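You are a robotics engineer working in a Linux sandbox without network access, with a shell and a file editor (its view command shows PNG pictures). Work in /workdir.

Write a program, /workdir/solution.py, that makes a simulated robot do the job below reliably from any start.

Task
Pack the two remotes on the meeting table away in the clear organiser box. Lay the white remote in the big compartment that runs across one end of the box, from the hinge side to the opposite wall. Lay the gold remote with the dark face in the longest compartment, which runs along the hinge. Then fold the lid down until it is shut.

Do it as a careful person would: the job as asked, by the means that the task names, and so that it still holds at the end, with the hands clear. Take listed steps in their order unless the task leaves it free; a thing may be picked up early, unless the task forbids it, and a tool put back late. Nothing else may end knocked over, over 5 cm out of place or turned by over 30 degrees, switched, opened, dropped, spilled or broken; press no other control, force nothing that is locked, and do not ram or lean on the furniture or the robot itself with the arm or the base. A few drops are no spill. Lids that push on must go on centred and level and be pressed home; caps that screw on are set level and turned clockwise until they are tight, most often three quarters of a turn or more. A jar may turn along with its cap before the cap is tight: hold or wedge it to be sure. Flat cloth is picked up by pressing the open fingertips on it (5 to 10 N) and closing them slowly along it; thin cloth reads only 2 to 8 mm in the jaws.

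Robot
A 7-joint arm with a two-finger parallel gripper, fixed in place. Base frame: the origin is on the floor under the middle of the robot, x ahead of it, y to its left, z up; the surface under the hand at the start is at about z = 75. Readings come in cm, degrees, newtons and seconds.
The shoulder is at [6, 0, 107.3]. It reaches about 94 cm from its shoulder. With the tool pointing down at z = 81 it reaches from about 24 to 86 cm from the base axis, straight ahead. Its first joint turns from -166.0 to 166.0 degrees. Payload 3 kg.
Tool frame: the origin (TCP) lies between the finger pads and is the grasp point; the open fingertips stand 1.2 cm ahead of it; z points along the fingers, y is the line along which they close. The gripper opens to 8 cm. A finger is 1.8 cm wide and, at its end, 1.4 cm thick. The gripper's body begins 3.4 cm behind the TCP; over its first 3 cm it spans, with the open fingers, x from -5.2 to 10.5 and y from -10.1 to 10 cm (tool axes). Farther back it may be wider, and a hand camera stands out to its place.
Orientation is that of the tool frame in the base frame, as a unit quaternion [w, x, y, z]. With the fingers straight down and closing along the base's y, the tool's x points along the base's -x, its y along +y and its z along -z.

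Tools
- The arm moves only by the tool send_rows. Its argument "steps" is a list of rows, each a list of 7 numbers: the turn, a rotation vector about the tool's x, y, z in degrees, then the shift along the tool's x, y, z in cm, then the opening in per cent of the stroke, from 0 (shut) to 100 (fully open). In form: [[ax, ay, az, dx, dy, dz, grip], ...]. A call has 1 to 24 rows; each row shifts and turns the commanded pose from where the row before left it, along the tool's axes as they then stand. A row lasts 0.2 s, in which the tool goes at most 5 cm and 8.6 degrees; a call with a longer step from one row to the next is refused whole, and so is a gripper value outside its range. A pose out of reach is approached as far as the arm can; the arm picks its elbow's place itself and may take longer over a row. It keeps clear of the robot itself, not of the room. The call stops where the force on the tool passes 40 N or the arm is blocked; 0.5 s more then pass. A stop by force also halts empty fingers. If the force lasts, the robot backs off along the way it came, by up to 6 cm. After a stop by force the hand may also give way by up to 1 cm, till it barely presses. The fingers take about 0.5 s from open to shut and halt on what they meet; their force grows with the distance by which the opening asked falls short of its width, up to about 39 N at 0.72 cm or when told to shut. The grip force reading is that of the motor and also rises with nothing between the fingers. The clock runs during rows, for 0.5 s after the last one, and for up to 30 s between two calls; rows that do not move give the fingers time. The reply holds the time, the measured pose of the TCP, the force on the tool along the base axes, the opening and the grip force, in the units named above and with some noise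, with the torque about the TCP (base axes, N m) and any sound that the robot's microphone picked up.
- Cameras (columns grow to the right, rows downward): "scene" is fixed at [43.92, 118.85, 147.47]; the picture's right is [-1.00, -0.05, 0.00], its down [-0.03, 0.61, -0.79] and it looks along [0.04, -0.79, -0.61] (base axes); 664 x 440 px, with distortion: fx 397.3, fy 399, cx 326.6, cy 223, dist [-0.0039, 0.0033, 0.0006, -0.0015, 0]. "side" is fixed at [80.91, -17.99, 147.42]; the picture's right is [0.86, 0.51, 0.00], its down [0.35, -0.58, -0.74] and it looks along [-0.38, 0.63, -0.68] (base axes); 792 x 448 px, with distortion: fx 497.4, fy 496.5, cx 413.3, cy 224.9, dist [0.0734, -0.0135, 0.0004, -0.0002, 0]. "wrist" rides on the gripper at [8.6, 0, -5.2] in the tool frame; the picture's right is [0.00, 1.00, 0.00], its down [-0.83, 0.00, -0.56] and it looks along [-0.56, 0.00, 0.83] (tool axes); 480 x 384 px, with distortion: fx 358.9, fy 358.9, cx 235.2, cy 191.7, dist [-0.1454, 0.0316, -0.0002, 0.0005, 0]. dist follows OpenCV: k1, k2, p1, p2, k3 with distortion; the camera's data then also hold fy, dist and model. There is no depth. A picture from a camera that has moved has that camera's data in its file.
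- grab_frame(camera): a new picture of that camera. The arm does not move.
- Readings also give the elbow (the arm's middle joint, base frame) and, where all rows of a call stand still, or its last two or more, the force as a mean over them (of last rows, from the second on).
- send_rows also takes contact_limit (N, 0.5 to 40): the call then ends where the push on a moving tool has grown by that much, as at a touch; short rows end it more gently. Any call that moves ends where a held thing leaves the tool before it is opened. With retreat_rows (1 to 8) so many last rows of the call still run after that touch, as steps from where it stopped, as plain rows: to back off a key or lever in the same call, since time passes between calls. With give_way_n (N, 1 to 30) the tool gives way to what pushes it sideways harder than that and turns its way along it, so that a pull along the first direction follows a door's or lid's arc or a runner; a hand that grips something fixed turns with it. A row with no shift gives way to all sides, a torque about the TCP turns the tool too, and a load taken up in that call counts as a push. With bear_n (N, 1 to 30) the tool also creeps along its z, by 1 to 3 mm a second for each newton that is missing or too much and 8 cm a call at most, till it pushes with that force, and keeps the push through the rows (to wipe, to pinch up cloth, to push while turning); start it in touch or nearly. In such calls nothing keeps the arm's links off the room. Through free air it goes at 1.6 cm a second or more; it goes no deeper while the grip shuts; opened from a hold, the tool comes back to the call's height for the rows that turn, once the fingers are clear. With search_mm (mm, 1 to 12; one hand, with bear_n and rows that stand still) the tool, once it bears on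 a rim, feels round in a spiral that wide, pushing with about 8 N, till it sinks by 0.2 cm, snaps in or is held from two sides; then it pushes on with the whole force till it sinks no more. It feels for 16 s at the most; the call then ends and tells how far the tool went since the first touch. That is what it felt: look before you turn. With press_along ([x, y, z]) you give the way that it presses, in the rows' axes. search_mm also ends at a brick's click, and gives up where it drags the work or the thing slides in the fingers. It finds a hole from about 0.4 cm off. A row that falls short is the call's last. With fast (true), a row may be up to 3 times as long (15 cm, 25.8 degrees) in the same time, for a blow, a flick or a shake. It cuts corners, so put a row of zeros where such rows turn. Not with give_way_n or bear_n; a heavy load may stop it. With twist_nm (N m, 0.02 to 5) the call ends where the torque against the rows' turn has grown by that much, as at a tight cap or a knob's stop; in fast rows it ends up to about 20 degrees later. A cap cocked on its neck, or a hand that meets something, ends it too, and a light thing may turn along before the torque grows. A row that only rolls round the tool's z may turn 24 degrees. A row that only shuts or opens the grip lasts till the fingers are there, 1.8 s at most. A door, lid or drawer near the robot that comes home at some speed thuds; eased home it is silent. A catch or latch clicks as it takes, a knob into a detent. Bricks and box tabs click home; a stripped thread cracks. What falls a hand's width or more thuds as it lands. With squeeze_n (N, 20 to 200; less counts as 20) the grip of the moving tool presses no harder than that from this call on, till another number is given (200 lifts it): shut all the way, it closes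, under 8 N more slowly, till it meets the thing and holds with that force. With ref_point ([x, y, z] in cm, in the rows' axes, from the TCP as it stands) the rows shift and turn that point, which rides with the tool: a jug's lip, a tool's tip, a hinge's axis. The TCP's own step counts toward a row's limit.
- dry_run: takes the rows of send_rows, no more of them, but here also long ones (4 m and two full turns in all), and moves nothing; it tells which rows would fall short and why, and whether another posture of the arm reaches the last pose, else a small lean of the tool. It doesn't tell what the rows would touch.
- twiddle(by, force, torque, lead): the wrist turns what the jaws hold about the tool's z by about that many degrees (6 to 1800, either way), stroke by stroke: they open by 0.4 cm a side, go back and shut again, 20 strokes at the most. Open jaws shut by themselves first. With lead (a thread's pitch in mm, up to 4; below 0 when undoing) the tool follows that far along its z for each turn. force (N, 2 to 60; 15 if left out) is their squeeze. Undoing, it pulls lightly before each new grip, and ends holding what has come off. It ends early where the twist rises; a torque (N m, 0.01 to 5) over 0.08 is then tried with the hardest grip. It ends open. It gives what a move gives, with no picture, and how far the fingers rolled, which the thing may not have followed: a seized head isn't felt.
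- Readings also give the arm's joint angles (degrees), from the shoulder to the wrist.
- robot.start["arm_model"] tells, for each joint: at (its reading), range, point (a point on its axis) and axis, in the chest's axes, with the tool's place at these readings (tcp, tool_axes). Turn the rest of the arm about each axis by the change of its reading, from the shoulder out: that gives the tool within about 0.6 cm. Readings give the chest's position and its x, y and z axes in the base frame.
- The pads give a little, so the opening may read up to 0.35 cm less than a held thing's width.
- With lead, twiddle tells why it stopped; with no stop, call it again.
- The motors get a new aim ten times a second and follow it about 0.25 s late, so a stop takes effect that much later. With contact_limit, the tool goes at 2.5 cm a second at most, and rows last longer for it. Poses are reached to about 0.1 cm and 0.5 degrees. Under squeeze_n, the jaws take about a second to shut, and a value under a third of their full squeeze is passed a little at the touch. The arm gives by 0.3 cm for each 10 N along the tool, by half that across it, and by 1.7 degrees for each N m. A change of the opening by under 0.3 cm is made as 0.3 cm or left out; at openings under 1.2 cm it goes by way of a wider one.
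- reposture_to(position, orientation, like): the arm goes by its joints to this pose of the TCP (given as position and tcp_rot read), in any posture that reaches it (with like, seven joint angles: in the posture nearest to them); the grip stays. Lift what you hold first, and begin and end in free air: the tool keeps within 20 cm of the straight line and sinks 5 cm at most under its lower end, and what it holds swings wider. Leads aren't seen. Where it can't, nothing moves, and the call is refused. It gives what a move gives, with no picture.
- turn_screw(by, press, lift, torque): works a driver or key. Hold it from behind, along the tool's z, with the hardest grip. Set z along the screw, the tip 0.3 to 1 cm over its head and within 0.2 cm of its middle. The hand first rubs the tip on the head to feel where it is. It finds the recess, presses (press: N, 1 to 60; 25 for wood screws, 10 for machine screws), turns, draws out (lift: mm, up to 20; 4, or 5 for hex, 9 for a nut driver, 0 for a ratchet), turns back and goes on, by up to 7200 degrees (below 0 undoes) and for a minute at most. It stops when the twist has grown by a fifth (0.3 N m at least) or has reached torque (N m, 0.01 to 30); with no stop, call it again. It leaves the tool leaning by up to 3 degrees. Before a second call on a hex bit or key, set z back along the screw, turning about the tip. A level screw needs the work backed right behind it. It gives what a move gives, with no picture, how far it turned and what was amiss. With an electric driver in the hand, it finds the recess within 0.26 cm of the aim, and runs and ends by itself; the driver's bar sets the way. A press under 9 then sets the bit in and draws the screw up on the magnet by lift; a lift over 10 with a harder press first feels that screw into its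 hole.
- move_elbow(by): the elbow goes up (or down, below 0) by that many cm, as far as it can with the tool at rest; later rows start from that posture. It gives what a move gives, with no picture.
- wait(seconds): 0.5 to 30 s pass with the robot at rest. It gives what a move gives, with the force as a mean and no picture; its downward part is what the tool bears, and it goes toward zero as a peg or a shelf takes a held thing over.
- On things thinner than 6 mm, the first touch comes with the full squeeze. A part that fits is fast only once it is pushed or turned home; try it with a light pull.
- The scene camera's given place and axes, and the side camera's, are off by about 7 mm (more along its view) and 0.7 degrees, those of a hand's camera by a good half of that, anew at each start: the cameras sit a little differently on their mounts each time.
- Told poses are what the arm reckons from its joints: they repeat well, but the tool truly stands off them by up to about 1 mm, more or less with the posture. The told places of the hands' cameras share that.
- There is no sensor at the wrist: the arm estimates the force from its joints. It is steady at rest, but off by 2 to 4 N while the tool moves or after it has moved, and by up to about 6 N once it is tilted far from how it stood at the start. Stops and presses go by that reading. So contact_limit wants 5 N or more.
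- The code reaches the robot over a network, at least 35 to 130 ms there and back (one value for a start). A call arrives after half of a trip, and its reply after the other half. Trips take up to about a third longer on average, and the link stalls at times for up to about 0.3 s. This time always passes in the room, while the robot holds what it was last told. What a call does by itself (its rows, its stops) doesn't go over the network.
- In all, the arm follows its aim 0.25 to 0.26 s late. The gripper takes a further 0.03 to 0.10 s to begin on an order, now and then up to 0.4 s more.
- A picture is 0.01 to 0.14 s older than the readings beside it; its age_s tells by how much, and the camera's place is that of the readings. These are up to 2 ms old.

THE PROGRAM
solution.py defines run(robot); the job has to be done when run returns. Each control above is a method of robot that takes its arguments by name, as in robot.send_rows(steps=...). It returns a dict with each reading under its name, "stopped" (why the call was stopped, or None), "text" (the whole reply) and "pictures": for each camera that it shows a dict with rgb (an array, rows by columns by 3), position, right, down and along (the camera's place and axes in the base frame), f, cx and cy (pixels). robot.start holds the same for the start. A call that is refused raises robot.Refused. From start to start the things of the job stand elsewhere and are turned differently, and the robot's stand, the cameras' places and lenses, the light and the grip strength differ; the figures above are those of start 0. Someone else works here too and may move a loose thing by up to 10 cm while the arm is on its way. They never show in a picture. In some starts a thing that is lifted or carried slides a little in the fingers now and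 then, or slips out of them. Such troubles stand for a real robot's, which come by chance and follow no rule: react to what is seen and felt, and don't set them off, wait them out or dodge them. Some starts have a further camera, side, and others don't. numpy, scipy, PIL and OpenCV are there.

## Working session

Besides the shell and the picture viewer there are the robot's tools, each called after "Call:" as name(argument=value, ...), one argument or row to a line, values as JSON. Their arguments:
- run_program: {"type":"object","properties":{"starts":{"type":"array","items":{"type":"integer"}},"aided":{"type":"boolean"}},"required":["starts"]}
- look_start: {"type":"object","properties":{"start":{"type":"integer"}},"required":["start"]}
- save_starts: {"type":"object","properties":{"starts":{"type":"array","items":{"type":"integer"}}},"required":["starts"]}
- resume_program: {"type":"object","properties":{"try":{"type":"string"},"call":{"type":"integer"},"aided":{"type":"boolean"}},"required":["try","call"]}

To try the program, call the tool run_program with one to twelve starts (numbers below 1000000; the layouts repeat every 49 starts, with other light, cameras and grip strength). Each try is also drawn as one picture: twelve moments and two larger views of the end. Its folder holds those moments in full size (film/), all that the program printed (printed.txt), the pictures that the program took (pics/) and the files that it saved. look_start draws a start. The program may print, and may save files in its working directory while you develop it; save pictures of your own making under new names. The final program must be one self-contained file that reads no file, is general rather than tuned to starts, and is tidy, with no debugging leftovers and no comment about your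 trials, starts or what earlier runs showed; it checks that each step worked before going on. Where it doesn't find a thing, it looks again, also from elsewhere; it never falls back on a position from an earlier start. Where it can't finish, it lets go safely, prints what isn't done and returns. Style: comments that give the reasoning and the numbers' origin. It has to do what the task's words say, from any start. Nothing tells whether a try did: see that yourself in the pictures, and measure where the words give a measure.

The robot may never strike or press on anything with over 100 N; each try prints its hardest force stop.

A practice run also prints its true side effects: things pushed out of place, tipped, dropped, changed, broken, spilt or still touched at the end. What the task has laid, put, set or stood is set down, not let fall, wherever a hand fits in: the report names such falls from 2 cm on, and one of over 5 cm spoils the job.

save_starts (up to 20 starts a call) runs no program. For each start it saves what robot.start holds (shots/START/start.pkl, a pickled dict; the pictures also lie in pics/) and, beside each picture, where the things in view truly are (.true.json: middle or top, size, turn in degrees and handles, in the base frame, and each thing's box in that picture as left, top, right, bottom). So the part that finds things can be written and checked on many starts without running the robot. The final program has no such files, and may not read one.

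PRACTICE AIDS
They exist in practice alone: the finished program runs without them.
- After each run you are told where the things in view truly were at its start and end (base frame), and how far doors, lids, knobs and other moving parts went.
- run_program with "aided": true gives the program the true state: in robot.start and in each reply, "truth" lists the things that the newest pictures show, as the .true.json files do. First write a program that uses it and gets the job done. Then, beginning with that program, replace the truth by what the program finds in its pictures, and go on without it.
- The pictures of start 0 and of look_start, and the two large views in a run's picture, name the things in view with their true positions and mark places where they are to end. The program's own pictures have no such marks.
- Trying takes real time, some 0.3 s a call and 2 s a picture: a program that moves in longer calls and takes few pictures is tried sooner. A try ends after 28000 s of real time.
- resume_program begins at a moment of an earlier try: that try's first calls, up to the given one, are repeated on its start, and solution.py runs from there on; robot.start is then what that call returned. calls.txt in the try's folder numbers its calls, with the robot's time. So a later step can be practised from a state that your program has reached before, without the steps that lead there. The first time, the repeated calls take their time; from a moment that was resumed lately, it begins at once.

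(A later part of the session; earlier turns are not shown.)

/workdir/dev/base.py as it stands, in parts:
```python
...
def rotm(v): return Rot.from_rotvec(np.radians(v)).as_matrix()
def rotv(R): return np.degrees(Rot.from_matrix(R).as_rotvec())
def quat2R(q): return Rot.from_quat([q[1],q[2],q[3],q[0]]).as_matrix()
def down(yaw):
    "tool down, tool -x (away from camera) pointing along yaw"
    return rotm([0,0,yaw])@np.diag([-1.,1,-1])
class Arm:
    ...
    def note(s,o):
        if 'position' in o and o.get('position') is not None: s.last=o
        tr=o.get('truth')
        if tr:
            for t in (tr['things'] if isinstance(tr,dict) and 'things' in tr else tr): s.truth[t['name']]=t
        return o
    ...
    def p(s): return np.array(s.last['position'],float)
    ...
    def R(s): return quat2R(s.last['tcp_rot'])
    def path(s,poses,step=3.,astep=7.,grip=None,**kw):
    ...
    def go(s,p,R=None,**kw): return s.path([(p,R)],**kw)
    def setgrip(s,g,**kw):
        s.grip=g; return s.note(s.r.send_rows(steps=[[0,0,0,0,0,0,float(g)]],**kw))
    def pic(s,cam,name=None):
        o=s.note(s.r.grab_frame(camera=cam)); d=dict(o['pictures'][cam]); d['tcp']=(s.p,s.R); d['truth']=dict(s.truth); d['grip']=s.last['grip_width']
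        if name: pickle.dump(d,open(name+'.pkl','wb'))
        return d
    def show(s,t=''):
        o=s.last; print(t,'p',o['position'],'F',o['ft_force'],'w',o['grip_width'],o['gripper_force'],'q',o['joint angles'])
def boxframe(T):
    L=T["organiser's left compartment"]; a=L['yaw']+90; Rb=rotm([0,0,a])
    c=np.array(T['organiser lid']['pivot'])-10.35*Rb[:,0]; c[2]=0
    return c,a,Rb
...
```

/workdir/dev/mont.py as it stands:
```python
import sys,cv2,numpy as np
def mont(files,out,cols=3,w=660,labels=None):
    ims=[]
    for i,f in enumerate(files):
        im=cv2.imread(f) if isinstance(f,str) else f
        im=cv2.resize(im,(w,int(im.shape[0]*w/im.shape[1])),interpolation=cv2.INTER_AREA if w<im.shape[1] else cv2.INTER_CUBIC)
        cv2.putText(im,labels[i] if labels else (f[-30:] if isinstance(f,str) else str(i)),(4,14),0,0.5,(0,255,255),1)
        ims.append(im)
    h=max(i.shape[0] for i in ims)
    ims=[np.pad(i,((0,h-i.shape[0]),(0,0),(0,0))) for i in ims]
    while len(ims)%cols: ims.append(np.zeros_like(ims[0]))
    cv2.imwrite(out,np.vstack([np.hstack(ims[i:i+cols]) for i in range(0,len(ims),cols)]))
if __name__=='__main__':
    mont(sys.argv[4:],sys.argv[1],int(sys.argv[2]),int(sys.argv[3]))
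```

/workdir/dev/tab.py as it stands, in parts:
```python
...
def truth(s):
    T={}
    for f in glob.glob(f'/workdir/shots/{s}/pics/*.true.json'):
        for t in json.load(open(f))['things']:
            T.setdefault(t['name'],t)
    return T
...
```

View /workdir/dev/m2.png

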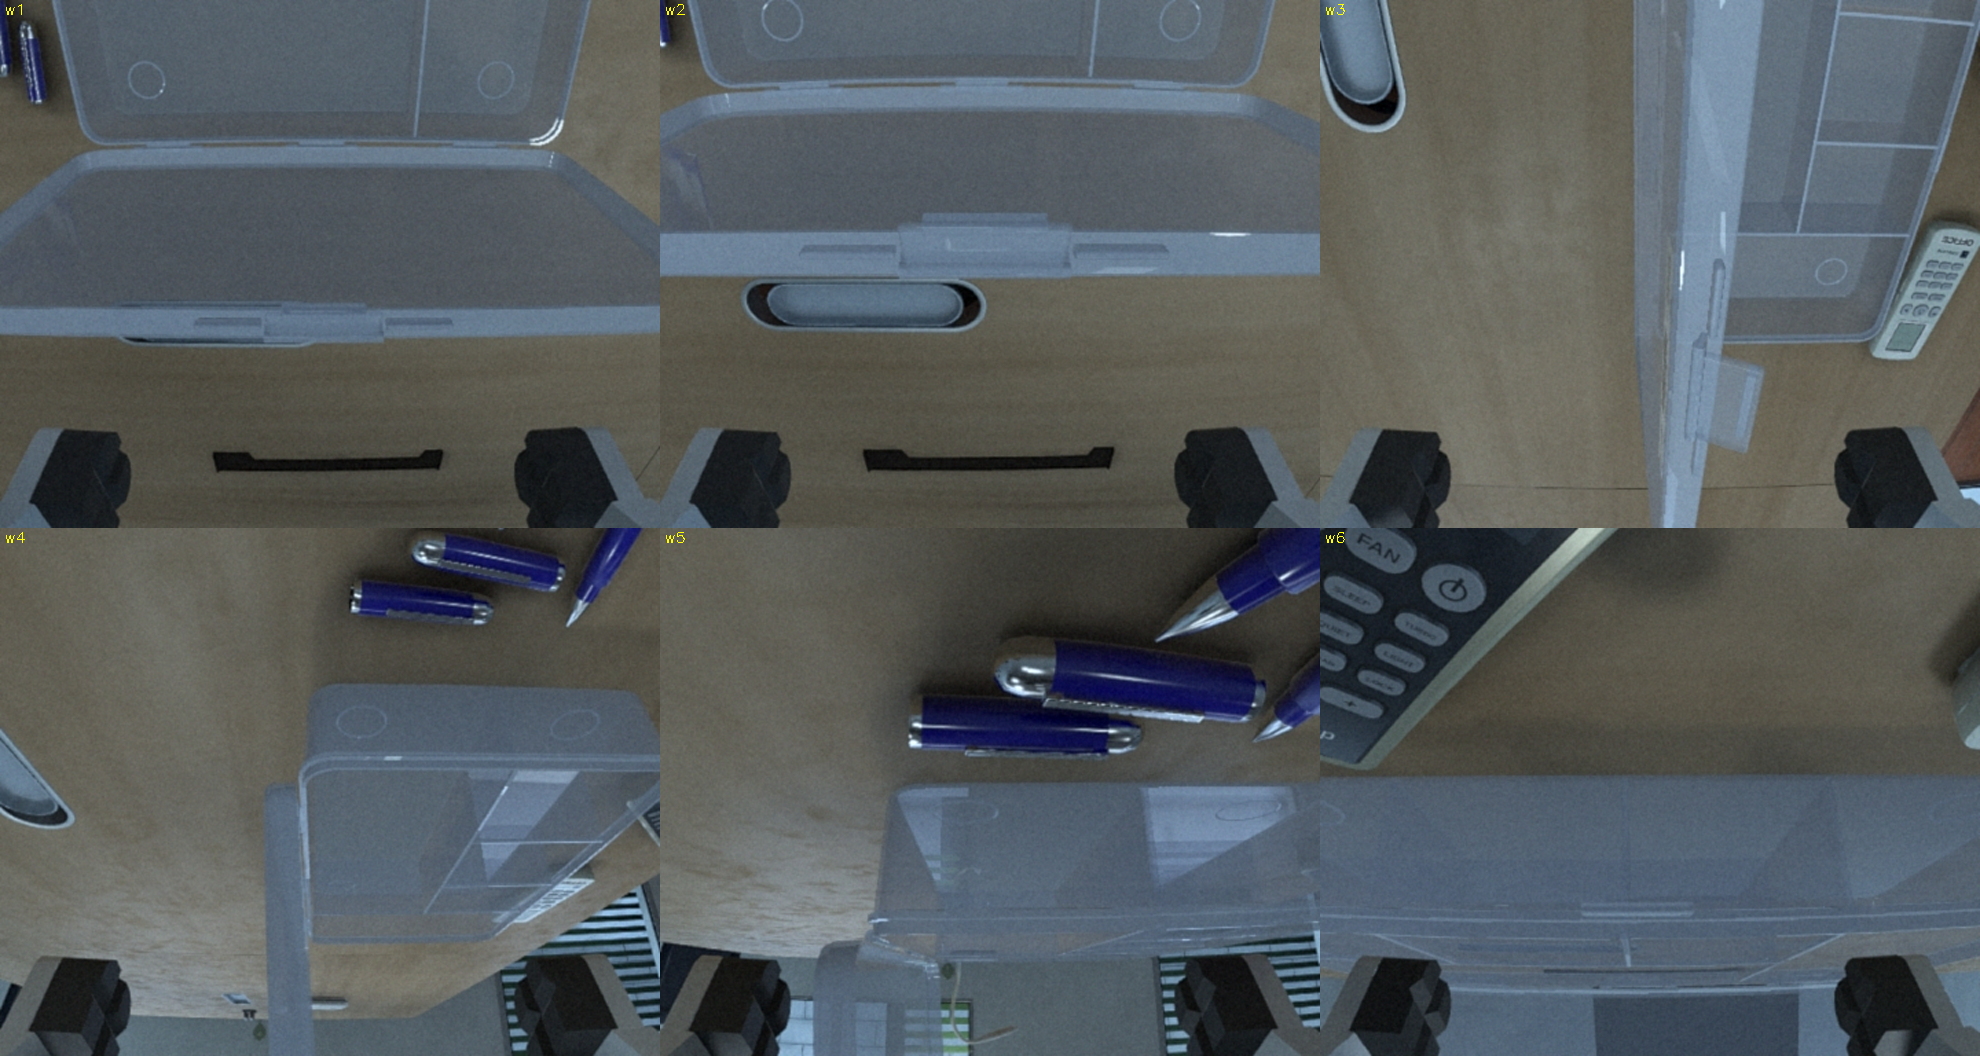

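View /workdir/dev/m1.png

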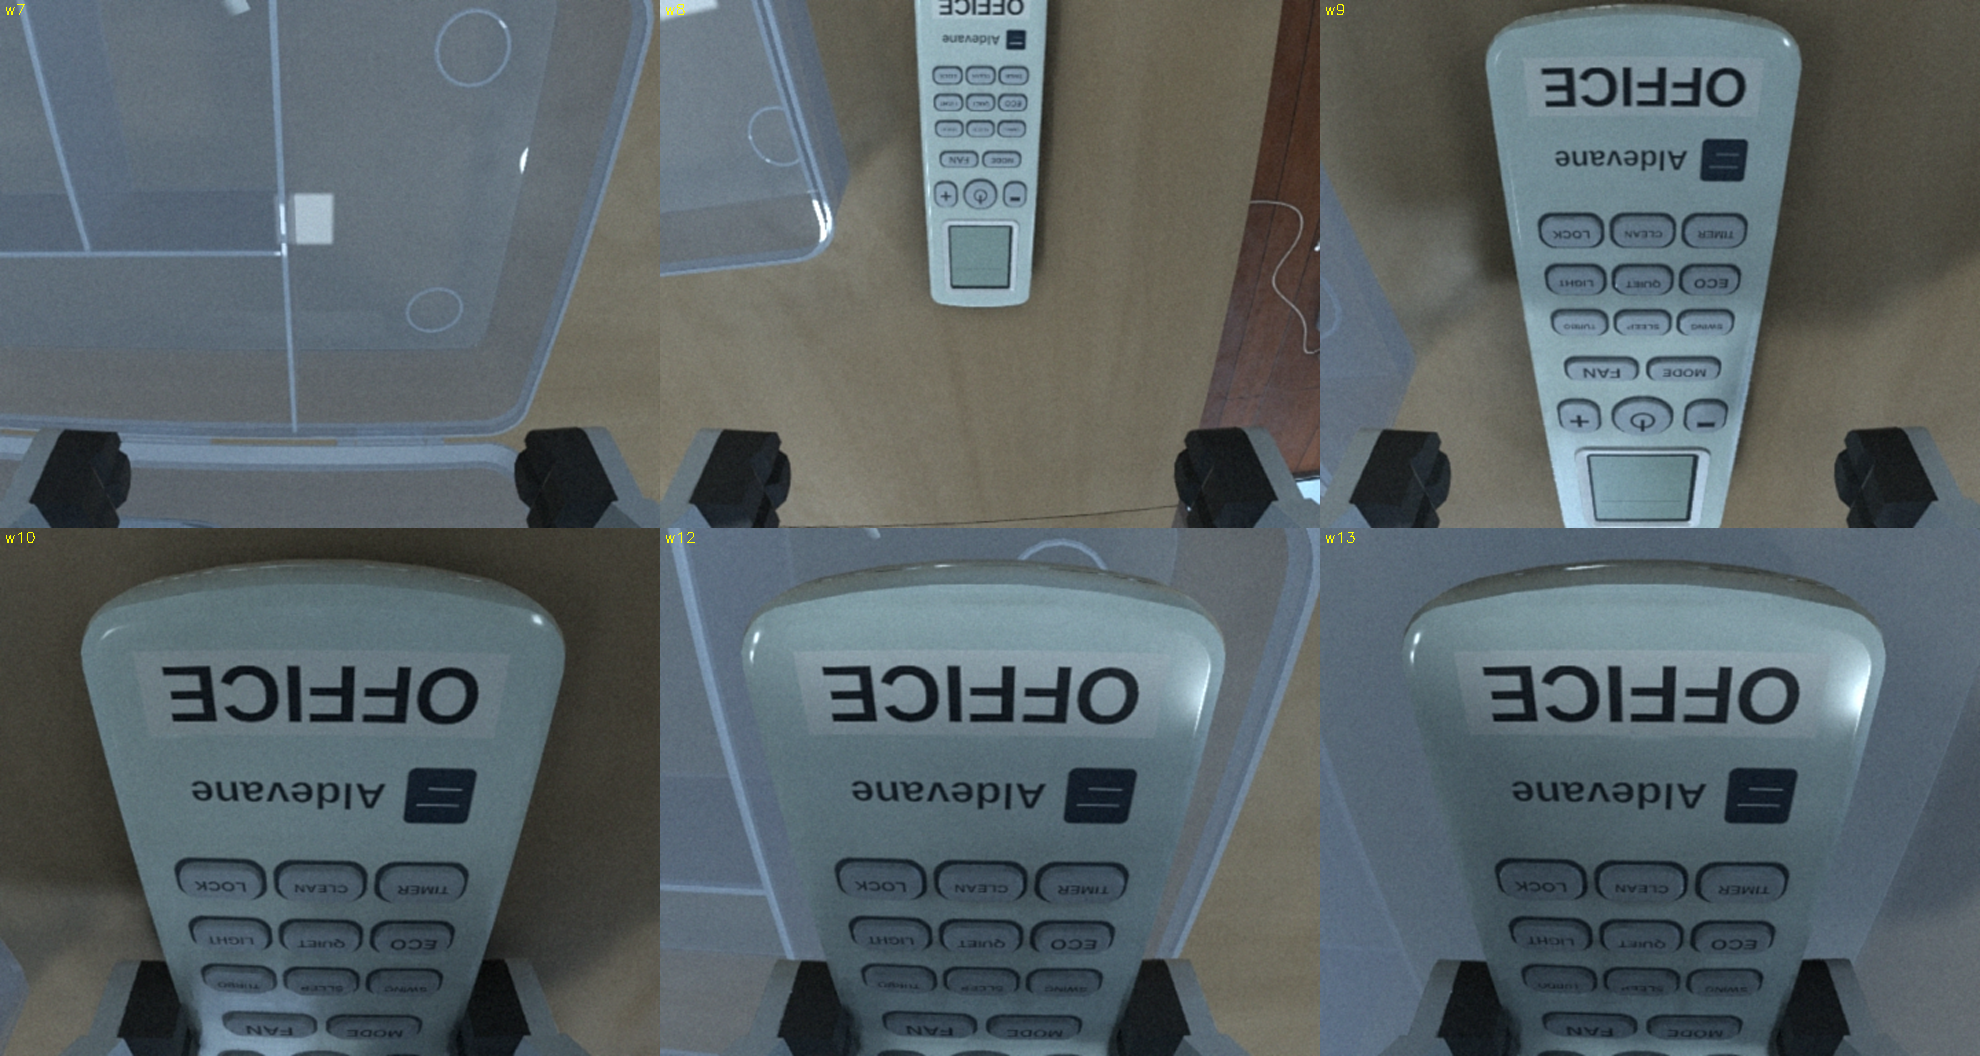

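```bash
cd /workdir; cat > dev/vis.py <<'E'
import numpy as np, cv2, pickle
from base import *
def project(d,P):
    P=np.asarray(P,float)-d['position']; z=P@d['along']; x=P@d['right']/z; y=P@d['down']/z
    k1,k2,p1,p2,k3=d['dist']; r2=x*x+y*y; g=1+r2*(k1+r2*(k2+r2*k3))
    return np.stack([d['f']*(x*g+2*p1*x*y+p2*(r2+2*x*x))+d['cx'], d['fy']*(y*g+p1*(r2+2*y*y)+2*p2*x*y)+d['cy']],-1)
def rect(d,c,Rb,z,ur,vr,s):
    u,v=np.meshgrid(np.arange(*ur,1/s),np.arange(*vr,1/s),indexing='ij')
    P=c+np.stack([u,v,np.full_like(u,z)],-1)@Rb.T; m=project(d,P).astype('f4')
    return cv2.remap(d['rgb'],m[...,0],m[...,1],cv2.INTER_CUBIC)[:,:,::-1].copy()
E
cd dev; python3 -c "
from vis import *
ims=[]
for f,z in (('../runs/004_start6/w2.pkl',80.4),('../runs/004_start6/w0.pkl',80.4)):
    d=pickle.load(open(f,'rb')); c,a,Rb=boxframe(d['truth']); s=45
    im=rect(d,c,Rb,z,(-12,13),(-20,20),s); im=np.clip((im.astype(float)-60)*2.2,0,255).astype('u1')
    for k in range(-20,21,1):
        cv2.line(im,((k+20)*s,0),((k+20)*s,12 if k%5 else 30),(0,255,255),1); cv2.line(im,(0,(k+12)*s),(12 if k%5 else 30,(k+12)*s),(0,255,255),1)
    ims.append(im)
cv2.imwrite('m1.png',ims[0])
"
```

```text
(no output)
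```

View /workdir/dev/m1.png

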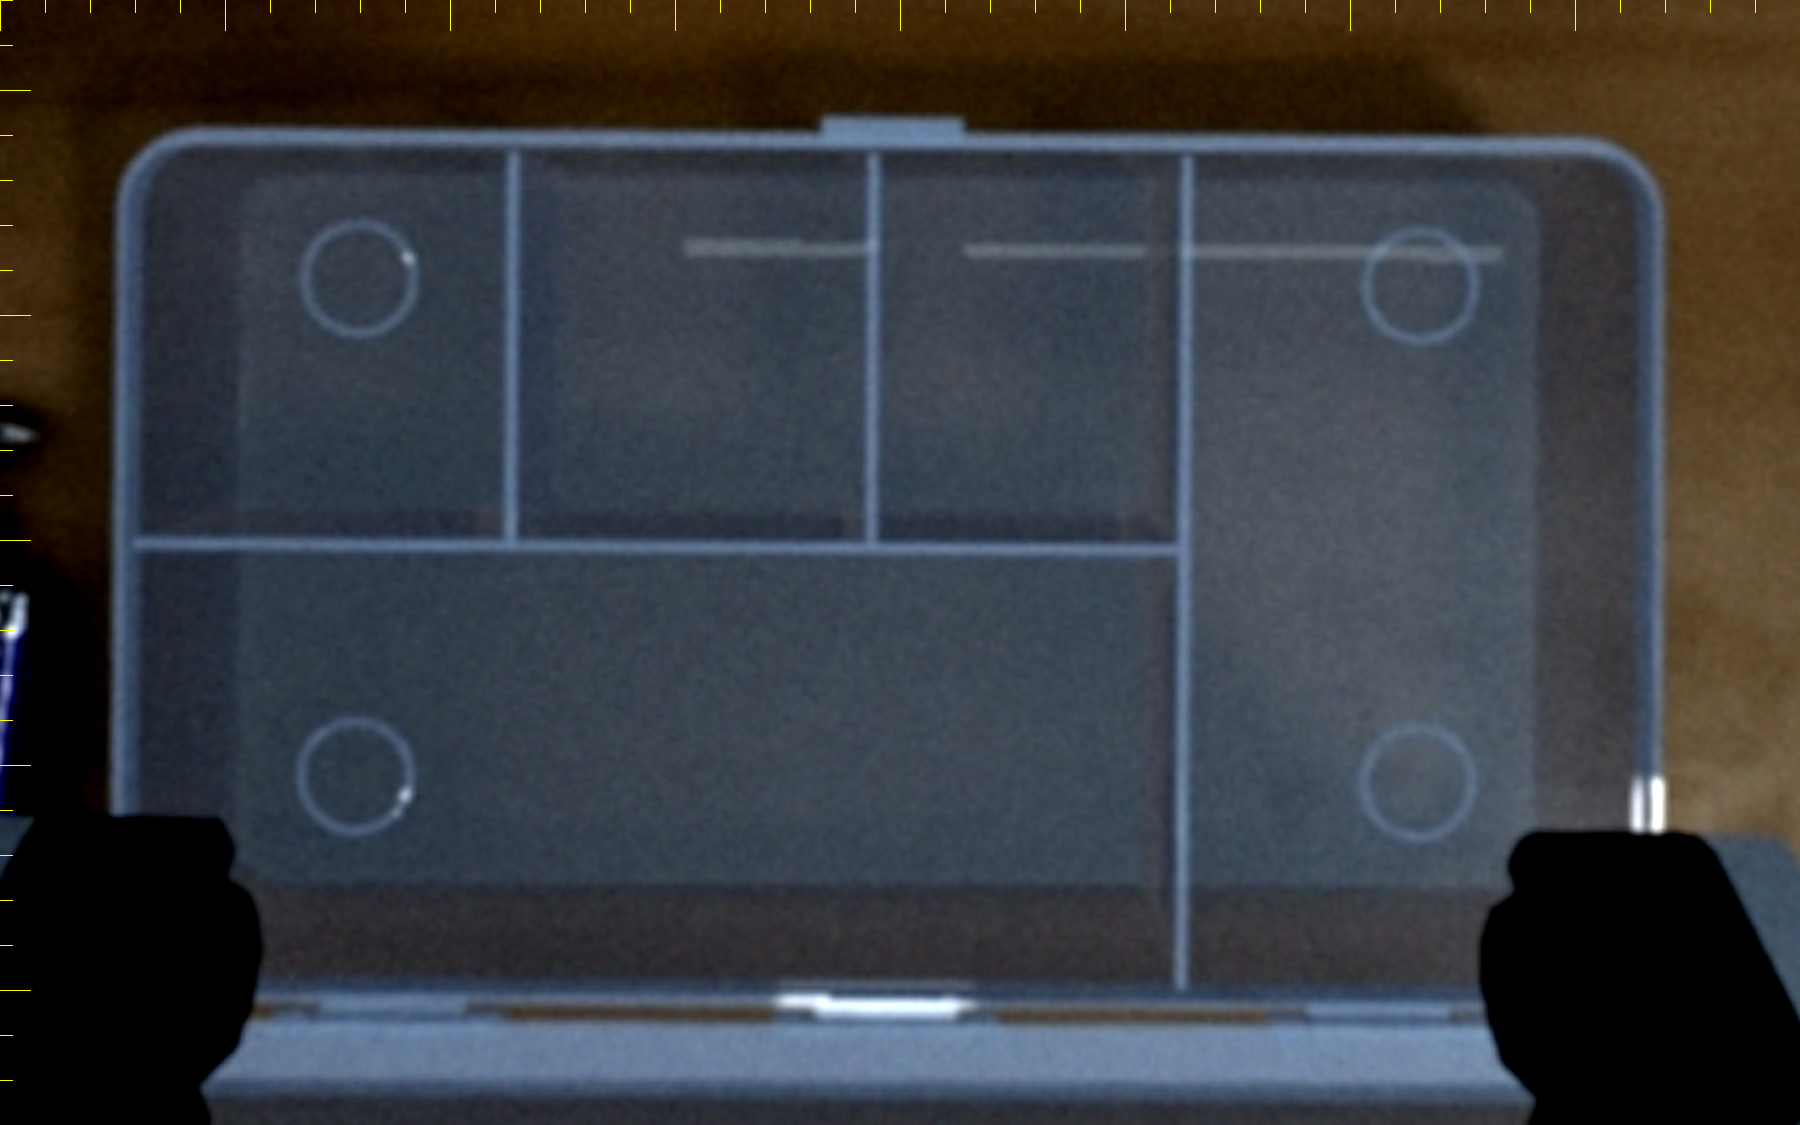

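```bash
cd /workdir; cat > dev/e4.py <<'E'
def run(robot):
    A=Arm(robot)
    c,a,Rb=boxframe(A.truth); B=lambda u,v,z: c+Rb@np.array([u,v,z]); U,V,Z=Rb.T
    def touch(p,R,z0,name):
        A.go([p[0],p[1],z0],R); A.go([p[0],p[1],z0]);
        o=A.go([p[0],p[1],74],step=0.6,contact_limit=7)
        A.note(robot.wait(seconds=0.5)); n=A.R.T@[0,0,-1.]
        print('T',name,round(A.p[2],2),A.last['ft_force'][2],n.round(3).tolist(),A.last['moment'],A.last['grip_width'])
        A.go([p[0],p[1],z0])
    A.go(B(-5,0,112),down(a),grip=0); A.go(B(-3,0,90),down(a))
    touch(B(-0.1,-4,0),down(a),85,'longdiv')
    touch(B(-4,6.6,0),down(a),85,'crossdiv')
    touch(B(-9.1,-6,0),down(a),85,'rim')
    A.go(B(-9,-6,100)); P=np.array([55,-22,0.]); A.go([55,-22,100],down(0))
    touch(P,down(0),80,'closed')
    for t in (20,40): touch(P,down(0)@rotm([0,t,0]),82,f'closed pitch {t}')
    for t in (10,20,30): touch(P,down(0)@rotm([t,0,0]),82,f'closed roll {t}')
    A.go([55,-22,90],down(0),grip=100)
    for t in (0,20,30,40,50,65): touch(P,down(0)@rotm([t,0,0]),82+t/12,f'roll {t}')
    for t in (-40,-60): A.go([55,-22,90]); touch(P,down(0)@rotm([t,0,0]),88,f'roll {t}')
    A.go([55,-22,92]);
    for t in (20,30,40,50): touch(P,down(0)@rotm([0,t,0]),84+t/12,f'pitch {t}')
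    A.go([55,-22,92]); A.go([55,-22,92],down(120)); A.go([55,-22,92],down(160))
    for t in (30,45,55,65,75): touch(P,down(160)@rotm([0,-t,0]),84,f'pitch {-t}')
    for r,t in ((35,20),(35,40),(20,45),(45,45)): A.go([55,-22,90]); touch(P,down(160)@rotm([r,0,0])@rotm([0,-t,0]),87,f'roll {r} pitch {-t}')
    A.go([55,-22,92]); A.pic('scene'); A.pic('side')
E
cat dev/base.py dev/e4.py > solution.py
```

```text
(no output)
```

Call:
run_program(
  starts=[26],
  aided=true,
)

```text
start 26: the program ran to its end; ended at 254 s after 168 calls; force stops 0; side effects: none; picture: runs/007_start26/film.png
truly, at the start (base frame, cm): white office remote middle [36.7, 65.7, 75.9], turned 59.0 degrees; organiser's left compartment top [53.7, 42.7, 75.2], turned -90.0 degrees; gold remote middle [36.6, 35.4, 75.9], turned -24.0 degrees; organiser's long back compartment top [58.2, 25.8, 75.2], turned -90.0 degrees; organiser lid middle [64.1, 31.0, 90.4], turned to 86.0 degrees (shut 0.0, open 191.0); organiser latch middle [62.0, 31.0, 101.0], turned to 26.0 degrees (shut 0.0, open 80.0)
truly, at the end (base frame, cm): white office remote middle [36.7, 65.7, 75.9], turned 59.0 degrees; organiser's left compartment top [53.8, 42.8, 75.2], turned -90.0 degrees; gold remote middle [36.6, 35.4, 75.9], turned -24.0 degrees; organiser's long back compartment top [58.3, 25.9, 75.2], turned -90.0 degrees; organiser lid middle [64.2, 31.0, 90.4], turned to 86.2 degrees (shut 0.0, open 191.0); pen barrel middle [53.8, 2.1, 75.6], turned 146.0 degrees; battery tester middle [61.0, -46.2, 76.7], turned -86.0 degrees; pen barrel middle [51.2, 5.9, 75.6], turned 176.0 degrees; pen cap middle [56.1, 6.5, 75.8], turned 81.0 degrees; pen cap middle [58.1, 8.7,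 75.8], turned -96.0 degrees; eraser middle [76.0, -45.5, 75.6], turned -65.0 degrees; battery charger middle [62.0, -60.8, 76.7], turned -93.0 degrees
truly, parts that move: organiser lid turns from 0 (shut) to 191 (open) degrees: 86 at the start, 86 to 86.2 on the way, 86.2 at the end; organiser latch turns from 0 (shut) to 80 (open) degrees: 26 at the start, 26 to 26 on the way, 26 at the end; power key slides from 0 (shut) to 1 (open) mm: -0 at the start, -0 to -0 on the way, -0 at the end; turbo key slides from 0 (shut) to 1 (open) mm: -0 at the start, -0 to -0 on the way, -0 at the end; light key slides from 0 (shut) to 1 (open) mm: -0 at the start, -0 to -0 on the way, -0 at the end; lock key slides from 0 (shut) to 1 (open) mm: -0 at the start, -0 to -0 on the way, -0 at the end; plus key slides from 0 (shut) to 1 (open) mm: -0 at the start, -0 to -0 on the way, -0 at the end; fan key slides from 0 (shut) to 1 (open) mm: -0 at the start, -0 to -0 on the way, -0 at the end
7.94
STOP stopped in row 20: the force on the tool changed by as much as was asked; the commanded pose now lies on the row's line, as far along as the tool got
T pitch 40 76.5 1.5 [-0.641, 0.0, 0.767] [0.02, -0.07, 0.07] 7.94
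STOP stopped in row 22: the force on the tool changed by as much as was asked; the commanded pose now lies on the row's line, as far along as the tool got
T pitch 50 76.46 2.2 [-0.767, 0.0, 0.642] [0.05, -0.13, -0.18] 7.94
STOP stopped in row 15: the force on the tool changed by as much as was asked; the commanded pose now lies on the row's line, as far along as the tool got
T pitch -30 76.49 2.5 [0.499, 0.001, 0.867] [0.01, -0.02, 0.06] 7.94
STOP stopped in row 11: the force on the tool changed by as much as was asked; the commanded pose now lies on the row's line, as far along as the tool got
T pitch -45 78.3 2.3 [0.711, -0.006, 0.703] [-0.01, -0.22, -0.01] 7.94
STOP stopped in row 8: the force on the tool changed by as much as was asked; the commanded pose now lies on the row's line, as far along as the tool got
T pitch -55 79.94 1.7 [0.816, 0.003, 0.578] [0.06, -0.15, -0.03] 7.94
STOP stopped in row 5: the force on the tool changed by as much as was asked; the commanded pose now lies on the row's line, as far along as the tool got
T pitch -65 81.98 1.3 [0.906, -0.002, 0.423] [-0.14, -0.25, -0.08] 7.94
STOP stopped in row 2: the force on the tool changed by as much as was asked; the commanded pose now lies on the row's line, as far along as the tool got
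T pitch -75 83.63 8.7 [0.963, 0.002, 0.269] [-0.22, -0.53, -0.19] 7.94
STOP stopped in row 15: the force on the tool changed by as much as was asked; the commanded pose now lies on the row's line, as far along as the tool got
T roll 35 pitch -20 79.28 2.4 [0.281, 0.569, 0.773] [-0.17, 0.19, 0.29] 7.94
STOP stopped in row 15: the force on the tool changed by as much as was asked; the commanded pose now lies on the row's line, as far along as the tool got
T roll 35 pitch -40 79.34 2.7 [0.53, 0.573, 0.625] [-0.18, 0.07, 0.03] 7.93
STOP stopped in row 16: the force on the tool changed by as much as was asked; the commanded pose now lies on the row's line, as far along as the tool got
T roll 20 pitch -45 78.51 1.8 [0.665, 0.342, 0.664] [0.01, -0.1, 0.1] 7.94
STOP stopped in row 12: the force on the tool changed by as much as was asked; the commanded pose now lies on the row's line, as far along as the tool got
T roll 45 pitch -45 80.56 -0.1 [0.495, 0.708, 0.503] [0.02, 0.08, -0.06] 7.94
```

```bash
cd /workdir; grep '^T' runs/007_start26/printed.txt | python3 -c "
import sys,re,numpy as np
for l in sys.stdin:
    m=re.match(r'T (.*?) (\d\d\.\d+) (\S+) (\[.*?\]) (\[.*?\])',l); print(f'{m[1]:20s} h={float(m[2])-75:.2f} F={m[3]} n={m[4]}')"; cat > dev/say.txt <<E
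E
```

```text
longdiv              h=6.54 F=1.4 n=[0.0, -0.002, 1.0]
crossdiv             h=6.55 F=3.1 n=[0.0, 0.004, 1.0]
rim                  h=6.71 F=2.1 n=[0.0, 0.004, 1.0]
closed               h=1.22 F=-1.3 n=[-0.004, -0.002, 1.0]
closed pitch 20      h=1.43 F=1.5 n=[-0.335, 0.004, 0.942]
closed pitch 40      h=1.48 F=2.7 n=[-0.647, -0.004, 0.762]
closed roll 10       h=1.43 F=0.8 n=[0.0, 0.179, 0.984]
closed roll 20       h=1.58 F=2.5 n=[0.0, 0.335, 0.942]
closed roll 30       h=1.71 F=2.9 n=[0.002, 0.504, 0.864]
roll 0               h=1.21 F=1.8 n=[0.0, 0.0, 1.0]
roll 20              h=2.98 F=0.9 n=[0.0, 0.339, 0.941]
roll 30              h=3.77 F=1.0 n=[-0.006, 0.502, 0.865]
roll 40              h=4.37 F=1.1 n=[0.0, 0.641, 0.767]
roll 50              h=4.93 F=2.2 n=[0.0, 0.765, 0.644]
roll 65              h=7.25 F=1.5 n=[0.005, 0.906, 0.423]
roll -40             h=4.40 F=2.6 n=[-0.005, -0.64, 0.769]
roll -60             h=6.57 F=1.5 n=[0.002, -0.868, 0.496]
pitch 20             h=1.44 F=1.9 n=[-0.341, 0.0, 0.94]
pitch 30             h=1.51 F=2.2 n=[-0.497, 0.002, 0.868]
pitch 40             h=1.50 F=1.5 n=[-0.641, 0.0, 0.767]
pitch 50             h=1.46 F=2.2 n=[-0.767, 0.0, 0.642]
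pitch -30            h=1.49 F=2.5 n=[0.499, 0.001, 0.867]
pitch -45            h=3.30 F=2.3 n=[0.711, -0.006, 0.703]
pitch -55            h=4.94 F=1.7 n=[0.816, 0.003, 0.578]
pitch -65            h=6.98 F=1.3 n=[0.906, -0.002, 0.423]
pitch -75            h=8.63 F=8.7 n=[0.963, 0.002, 0.269]
roll 35 pitch -20    h=4.28 F=2.4 n=[0.281, 0.569, 0.773]
roll 35 pitch -40    h=4.34 F=2.7 n=[0.53, 0.573, 0.625]
roll 20 pitch -45    h=3.51 F=1.8 n=[0.665, 0.342, 0.664]
roll 45 pitch -45    h=5.56 F=-0.1 n=[0.495, 0.708, 0.503]
```

```bash
cd /workdir/dev; cat > ov1.py <<'E'
from vis import *
from mont import mont
import itertools
def cub(x,y,z): 
    P=np.array(list(itertools.product(x,y,z)),float); return [(P[i],P[j]) for i in range(8) for j in range(i) if (P[i]!=P[j]).sum()==1]
ims=[];lab=[]
for s,cam in ((0,'side'),(36,'side'),(9,'scene'),(25,'side'),(28,'side'),(15,'scene')):
    st=pickle.load(open(f'../shots/{s}/start.pkl','rb')); d=st['pictures'][cam]; p=np.array(st['position']); R=quat2R(st['tcp_rot'])
    k=4; im=cv2.resize(np.clip(d['rgb'][:,:,::-1]*1.8,0,255).astype('u1'),None,fx=k,fy=k,interpolation=cv2.INTER_CUBIC)
    def line(a,b,col):
        q=(project(d,p+np.array([a,b])@R.T)+.5)*k-.5; cv2.line(im,tuple(q[0].astype(int)),tuple(q[1].astype(int)),col,1,cv2.LINE_AA)
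    for a,b in cub((-2,2),(-10,10),(-3.4,-12.5)): line(a,b,(0,255,0))
    for a,b in cub((-3.2,-6.2),(-2,2),(-6,-11)): line(a,b,(0,0,255))
    for a,b in cub((-4.2,4.2),(-10,-4),(-12.8,-16)): line(a,b,(255,255,0))
    c=(project(d,p+R@[0,0,-12])*k).astype(int); w=520
    im=np.pad(im,((w,w),(w,w),(0,0))); ims.append(im[c[1]+w-400:c[1]+w+400,c[0]+w-400:c[0]+w+400].copy()); lab.append(f'{s}{cam}')
mont(ims,'m1.png',3,660,lab)
E
python3 ov1.py
```

```text
(no output)
```

View /workdir/dev/m1.png

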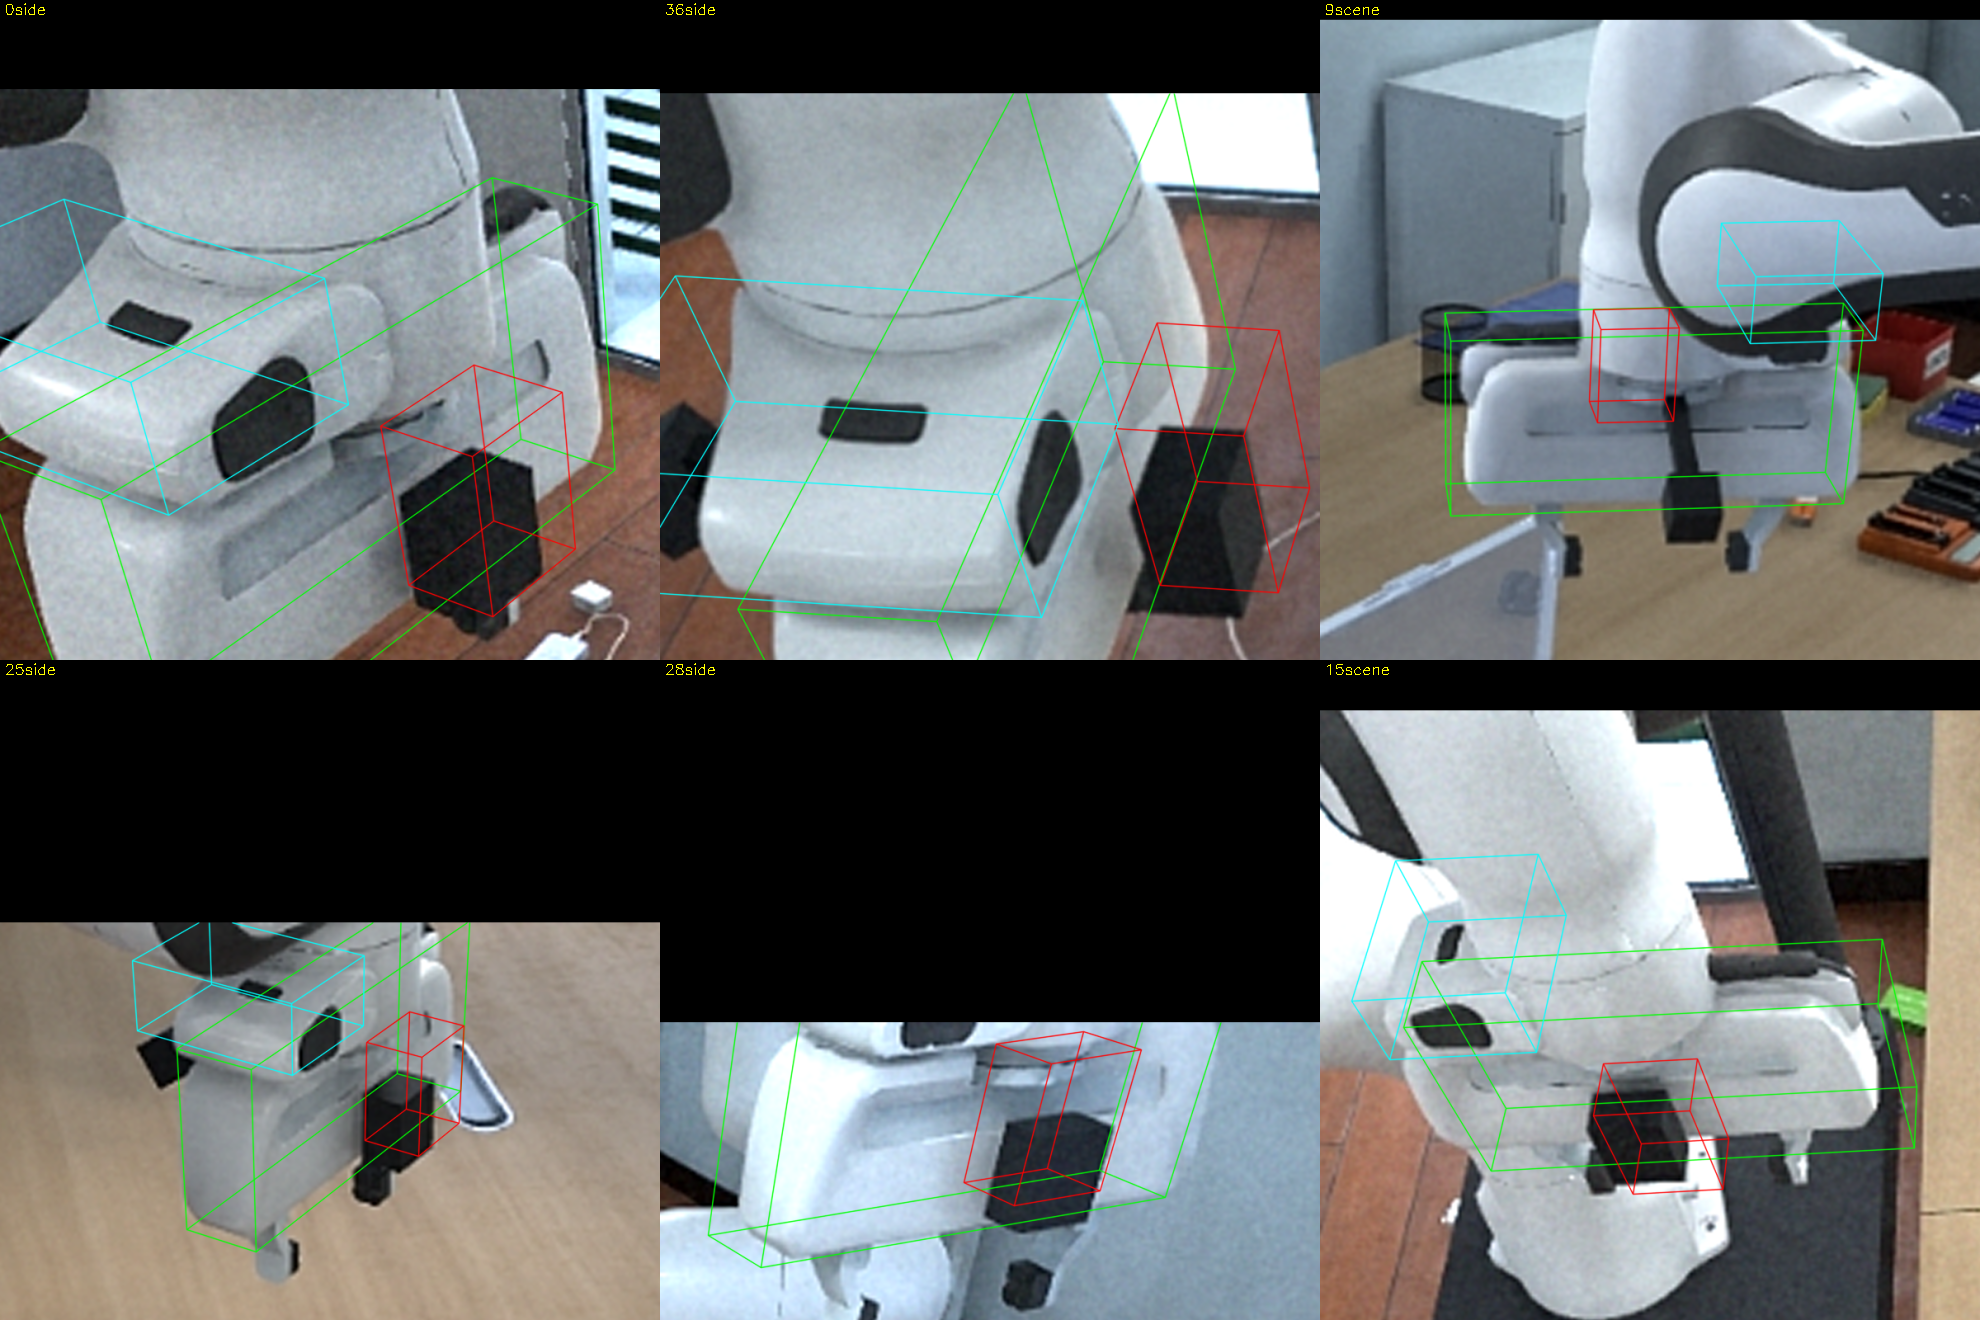

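```bash
cd /workdir; cat > dev/e5.py <<'E'
SH=np.array([6,0,107.3])
def unit(v): return np.asarray(v,float)/np.linalg.norm(v)
def heading(p,R):
    z=R[:,2]; a=SH-(p-20.7*z); a=unit(a-z*(a@z)); x=R[:,0]
    return (np.degrees(np.arctan2(np.cross(a,x)@-z,a@x))+135)%360-135
def frame(p,z,h):
    a=SH-(p-20.7*z); a=unit(a-z*(a@z)); x=rotm(-z*h)@a
    return np.c_[x,np.cross(z,x),z]
def travel(A,p,R,**kw):
    p0,R0=A.p,A.R; h0,h1=heading(p0,R0),heading(p,R); n=int(max(abs(h1-h0)/15,np.linalg.norm(p-p0)/8))+1
    P=[]
    for t in np.linspace(0,1,n+1)[1:]:
        q=p0+(p-p0)*t; P.append((q,frame(q,unit(R0[:,2]*(1-t)+R[:,2]*t),h0+(h1-h0)*t)))
    return A.path(P,**kw)
def fork(c,Rb,side,cam,phi,r,om,gam,gap,L,off):
    U,V,Z=Rb.T; f=np.radians(phi); er=-np.cos(f)*U+np.sin(f)*Z; n=np.sin(f)*U+np.cos(f)*Z; w=-side*V
    o=np.radians(om); g=np.radians(gam); z0=np.sin(o)*w+np.cos(o)*n; y0=np.cos(o)*w-np.sin(o)*n
    z=np.cos(g)*z0+np.sin(g)*er; x=cam*(np.cos(g)*er-np.sin(g)*z0)
    H=c+10.35*U+80.3*Z+side*17.05*V+r*er
    lead=1.2*np.cos(g)+0.9*abs(np.sin(g))
    po=H+1.5*n+gap/2*y0; pi=H-gap/2*y0
    p=po*off+pi*(1-off)+(L-lead)*z0-1.2*np.sin(g)*er
    return p,np.c_[x,np.cross(z,x),z]
def run(robot):
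    A=Arm(robot)
    c,a,Rb=boxframe(A.truth); B=lambda u,v,z: c+Rb@np.array([u,v,z]); U,V,Z=Rb.T
    def st(t):
        L=A.truth['organiser lid']; print(t,A.last['position'],A.last['ft_force'],'lid',L['now'],L['pivot'],L['axis'],A.truth["organiser's left compartment"]['top'],A.truth["organiser's long back compartment"]['top'],A.last['joint angles'])
    side,cam=-1,-1
    def F(phi,r=9):
        k=np.clip((abs(phi-88)-10)/45,0,1); om=90-48*k*np.sign(phi-88); gap=2.8+5.2*k
        gam=np.interp(phi,[0,88,170,191],[-10,-35,0,0]); off=np.interp(phi,[74,102],[0,1]); L=np.interp(abs(phi-88),[10,55,103],[1.8,1.4,1.25])
        return fork(c,Rb,side,cam,phi,r,om,gam,gap,L,off),gap/8*100
    def follow(phis,r=9):
        p,R=A.p,A.R; rows=[]
        for ph in phis:
            (q,Q),g=F(ph,r); rows.append([*rotv(R.T@Q),*(R.T@(q-p)),g]); p,R=q,Q
        A.grip=g; o=A.note(robot.send_rows(steps=[[float(x) for x in w] for w in rows])); 
        if o['stopped']: print(o['stopped'])
        st(ph)
    (p,R),g=F(86); out=side*V
    A.go(A.p*[1,1,0]+[0,0,max(A.p[2],112)]); q=p+out*8; travel(A,q*[1,1,0]+[0,0,112],R); A.go(q,R); A.go(p+out*4,R); A.pic('scene'); A.pic('wrist','w0'); A.go(p,R,step=1); A.pic('wrist','w1'); A.setgrip(g); st('in')
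    for s in range(86,191,15): follow(np.linspace(s,s+15,11)[1:]); A.pic('scene') if s in(116,176) else 0
    A.pic('wrist','w2'); A.pic('side')
    A.go(A.p+out*3,step=0.5); st('out'); A.go(A.p+[0,0,14]); st('up')
    G=A.truth['gold remote']; p=np.array(G['centre']); yaw=(G['yaw']+90-20+90)%180-90+20
    travel(A,np.array([p[0],p[1],92]),down(yaw)); A.go([p[0],p[1],80],down(yaw)); A.go([p[0],p[1],77.05],down(yaw),step=1); A.setgrip(0); A.show('grip'); A.pic('wrist','w3')
    A.go(A.p+[0,0,8]); travel(A,B(4.75,-5.2,85),down(a+90)); A.go(B(4.75,-5.2,82),down(a+90)); A.pic('wrist','w4'); A.pic('scene')
    for z in np.arange(80,76.8,-0.3):
        A.go(B(4.75,-5.2,z),down(a+90),step=0.25); st(z); print('     ',A.truth['gold remote']['centre'],A.truth['gold remote']['tilt'],A.last['grip_width'])
        if A.last['ft_force'][2]>9: break
    A.go(A.p+[0,0,0.15])
    for w in (5.0,5.3,5.6,6): A.setgrip(w/8*100); A.show(w); print('     ',A.truth['gold remote']['centre'])
    A.setgrip(5.1/8*100); A.go(A.p+[0,0,8],step=1); st('up'); A.pic('wrist','w5')
    (p,R),g=F(191); travel(A,p+out*3+[0,0,14],R,grip=100); A.go(p+out*3,R); A.go(p+out*3,R); A.go(p,R,step=0.5); st('under')
    for s in range(191,86,-15): follow(np.linspace(s,s-15,11)[1:])
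    (p,R),g=F(86,15); A.go(p,R,step=1); st('slid')
    for s in range(86,7,-20): follow(np.linspace(s,s-20,14)[1:],15)
    A.pic('scene'); A.pic('side')
    for i in range(6): A.go(A.p+out*0.25-Z*0.1,step=0.2); st('off')
    A.go(A.p+out*3); A.go(A.p+[0,0,15]); st('end'); print(A.truth.get('organiser latch'))
E
cat dev/base.py dev/e5.py > solution.py
```

```text
(no output)
```

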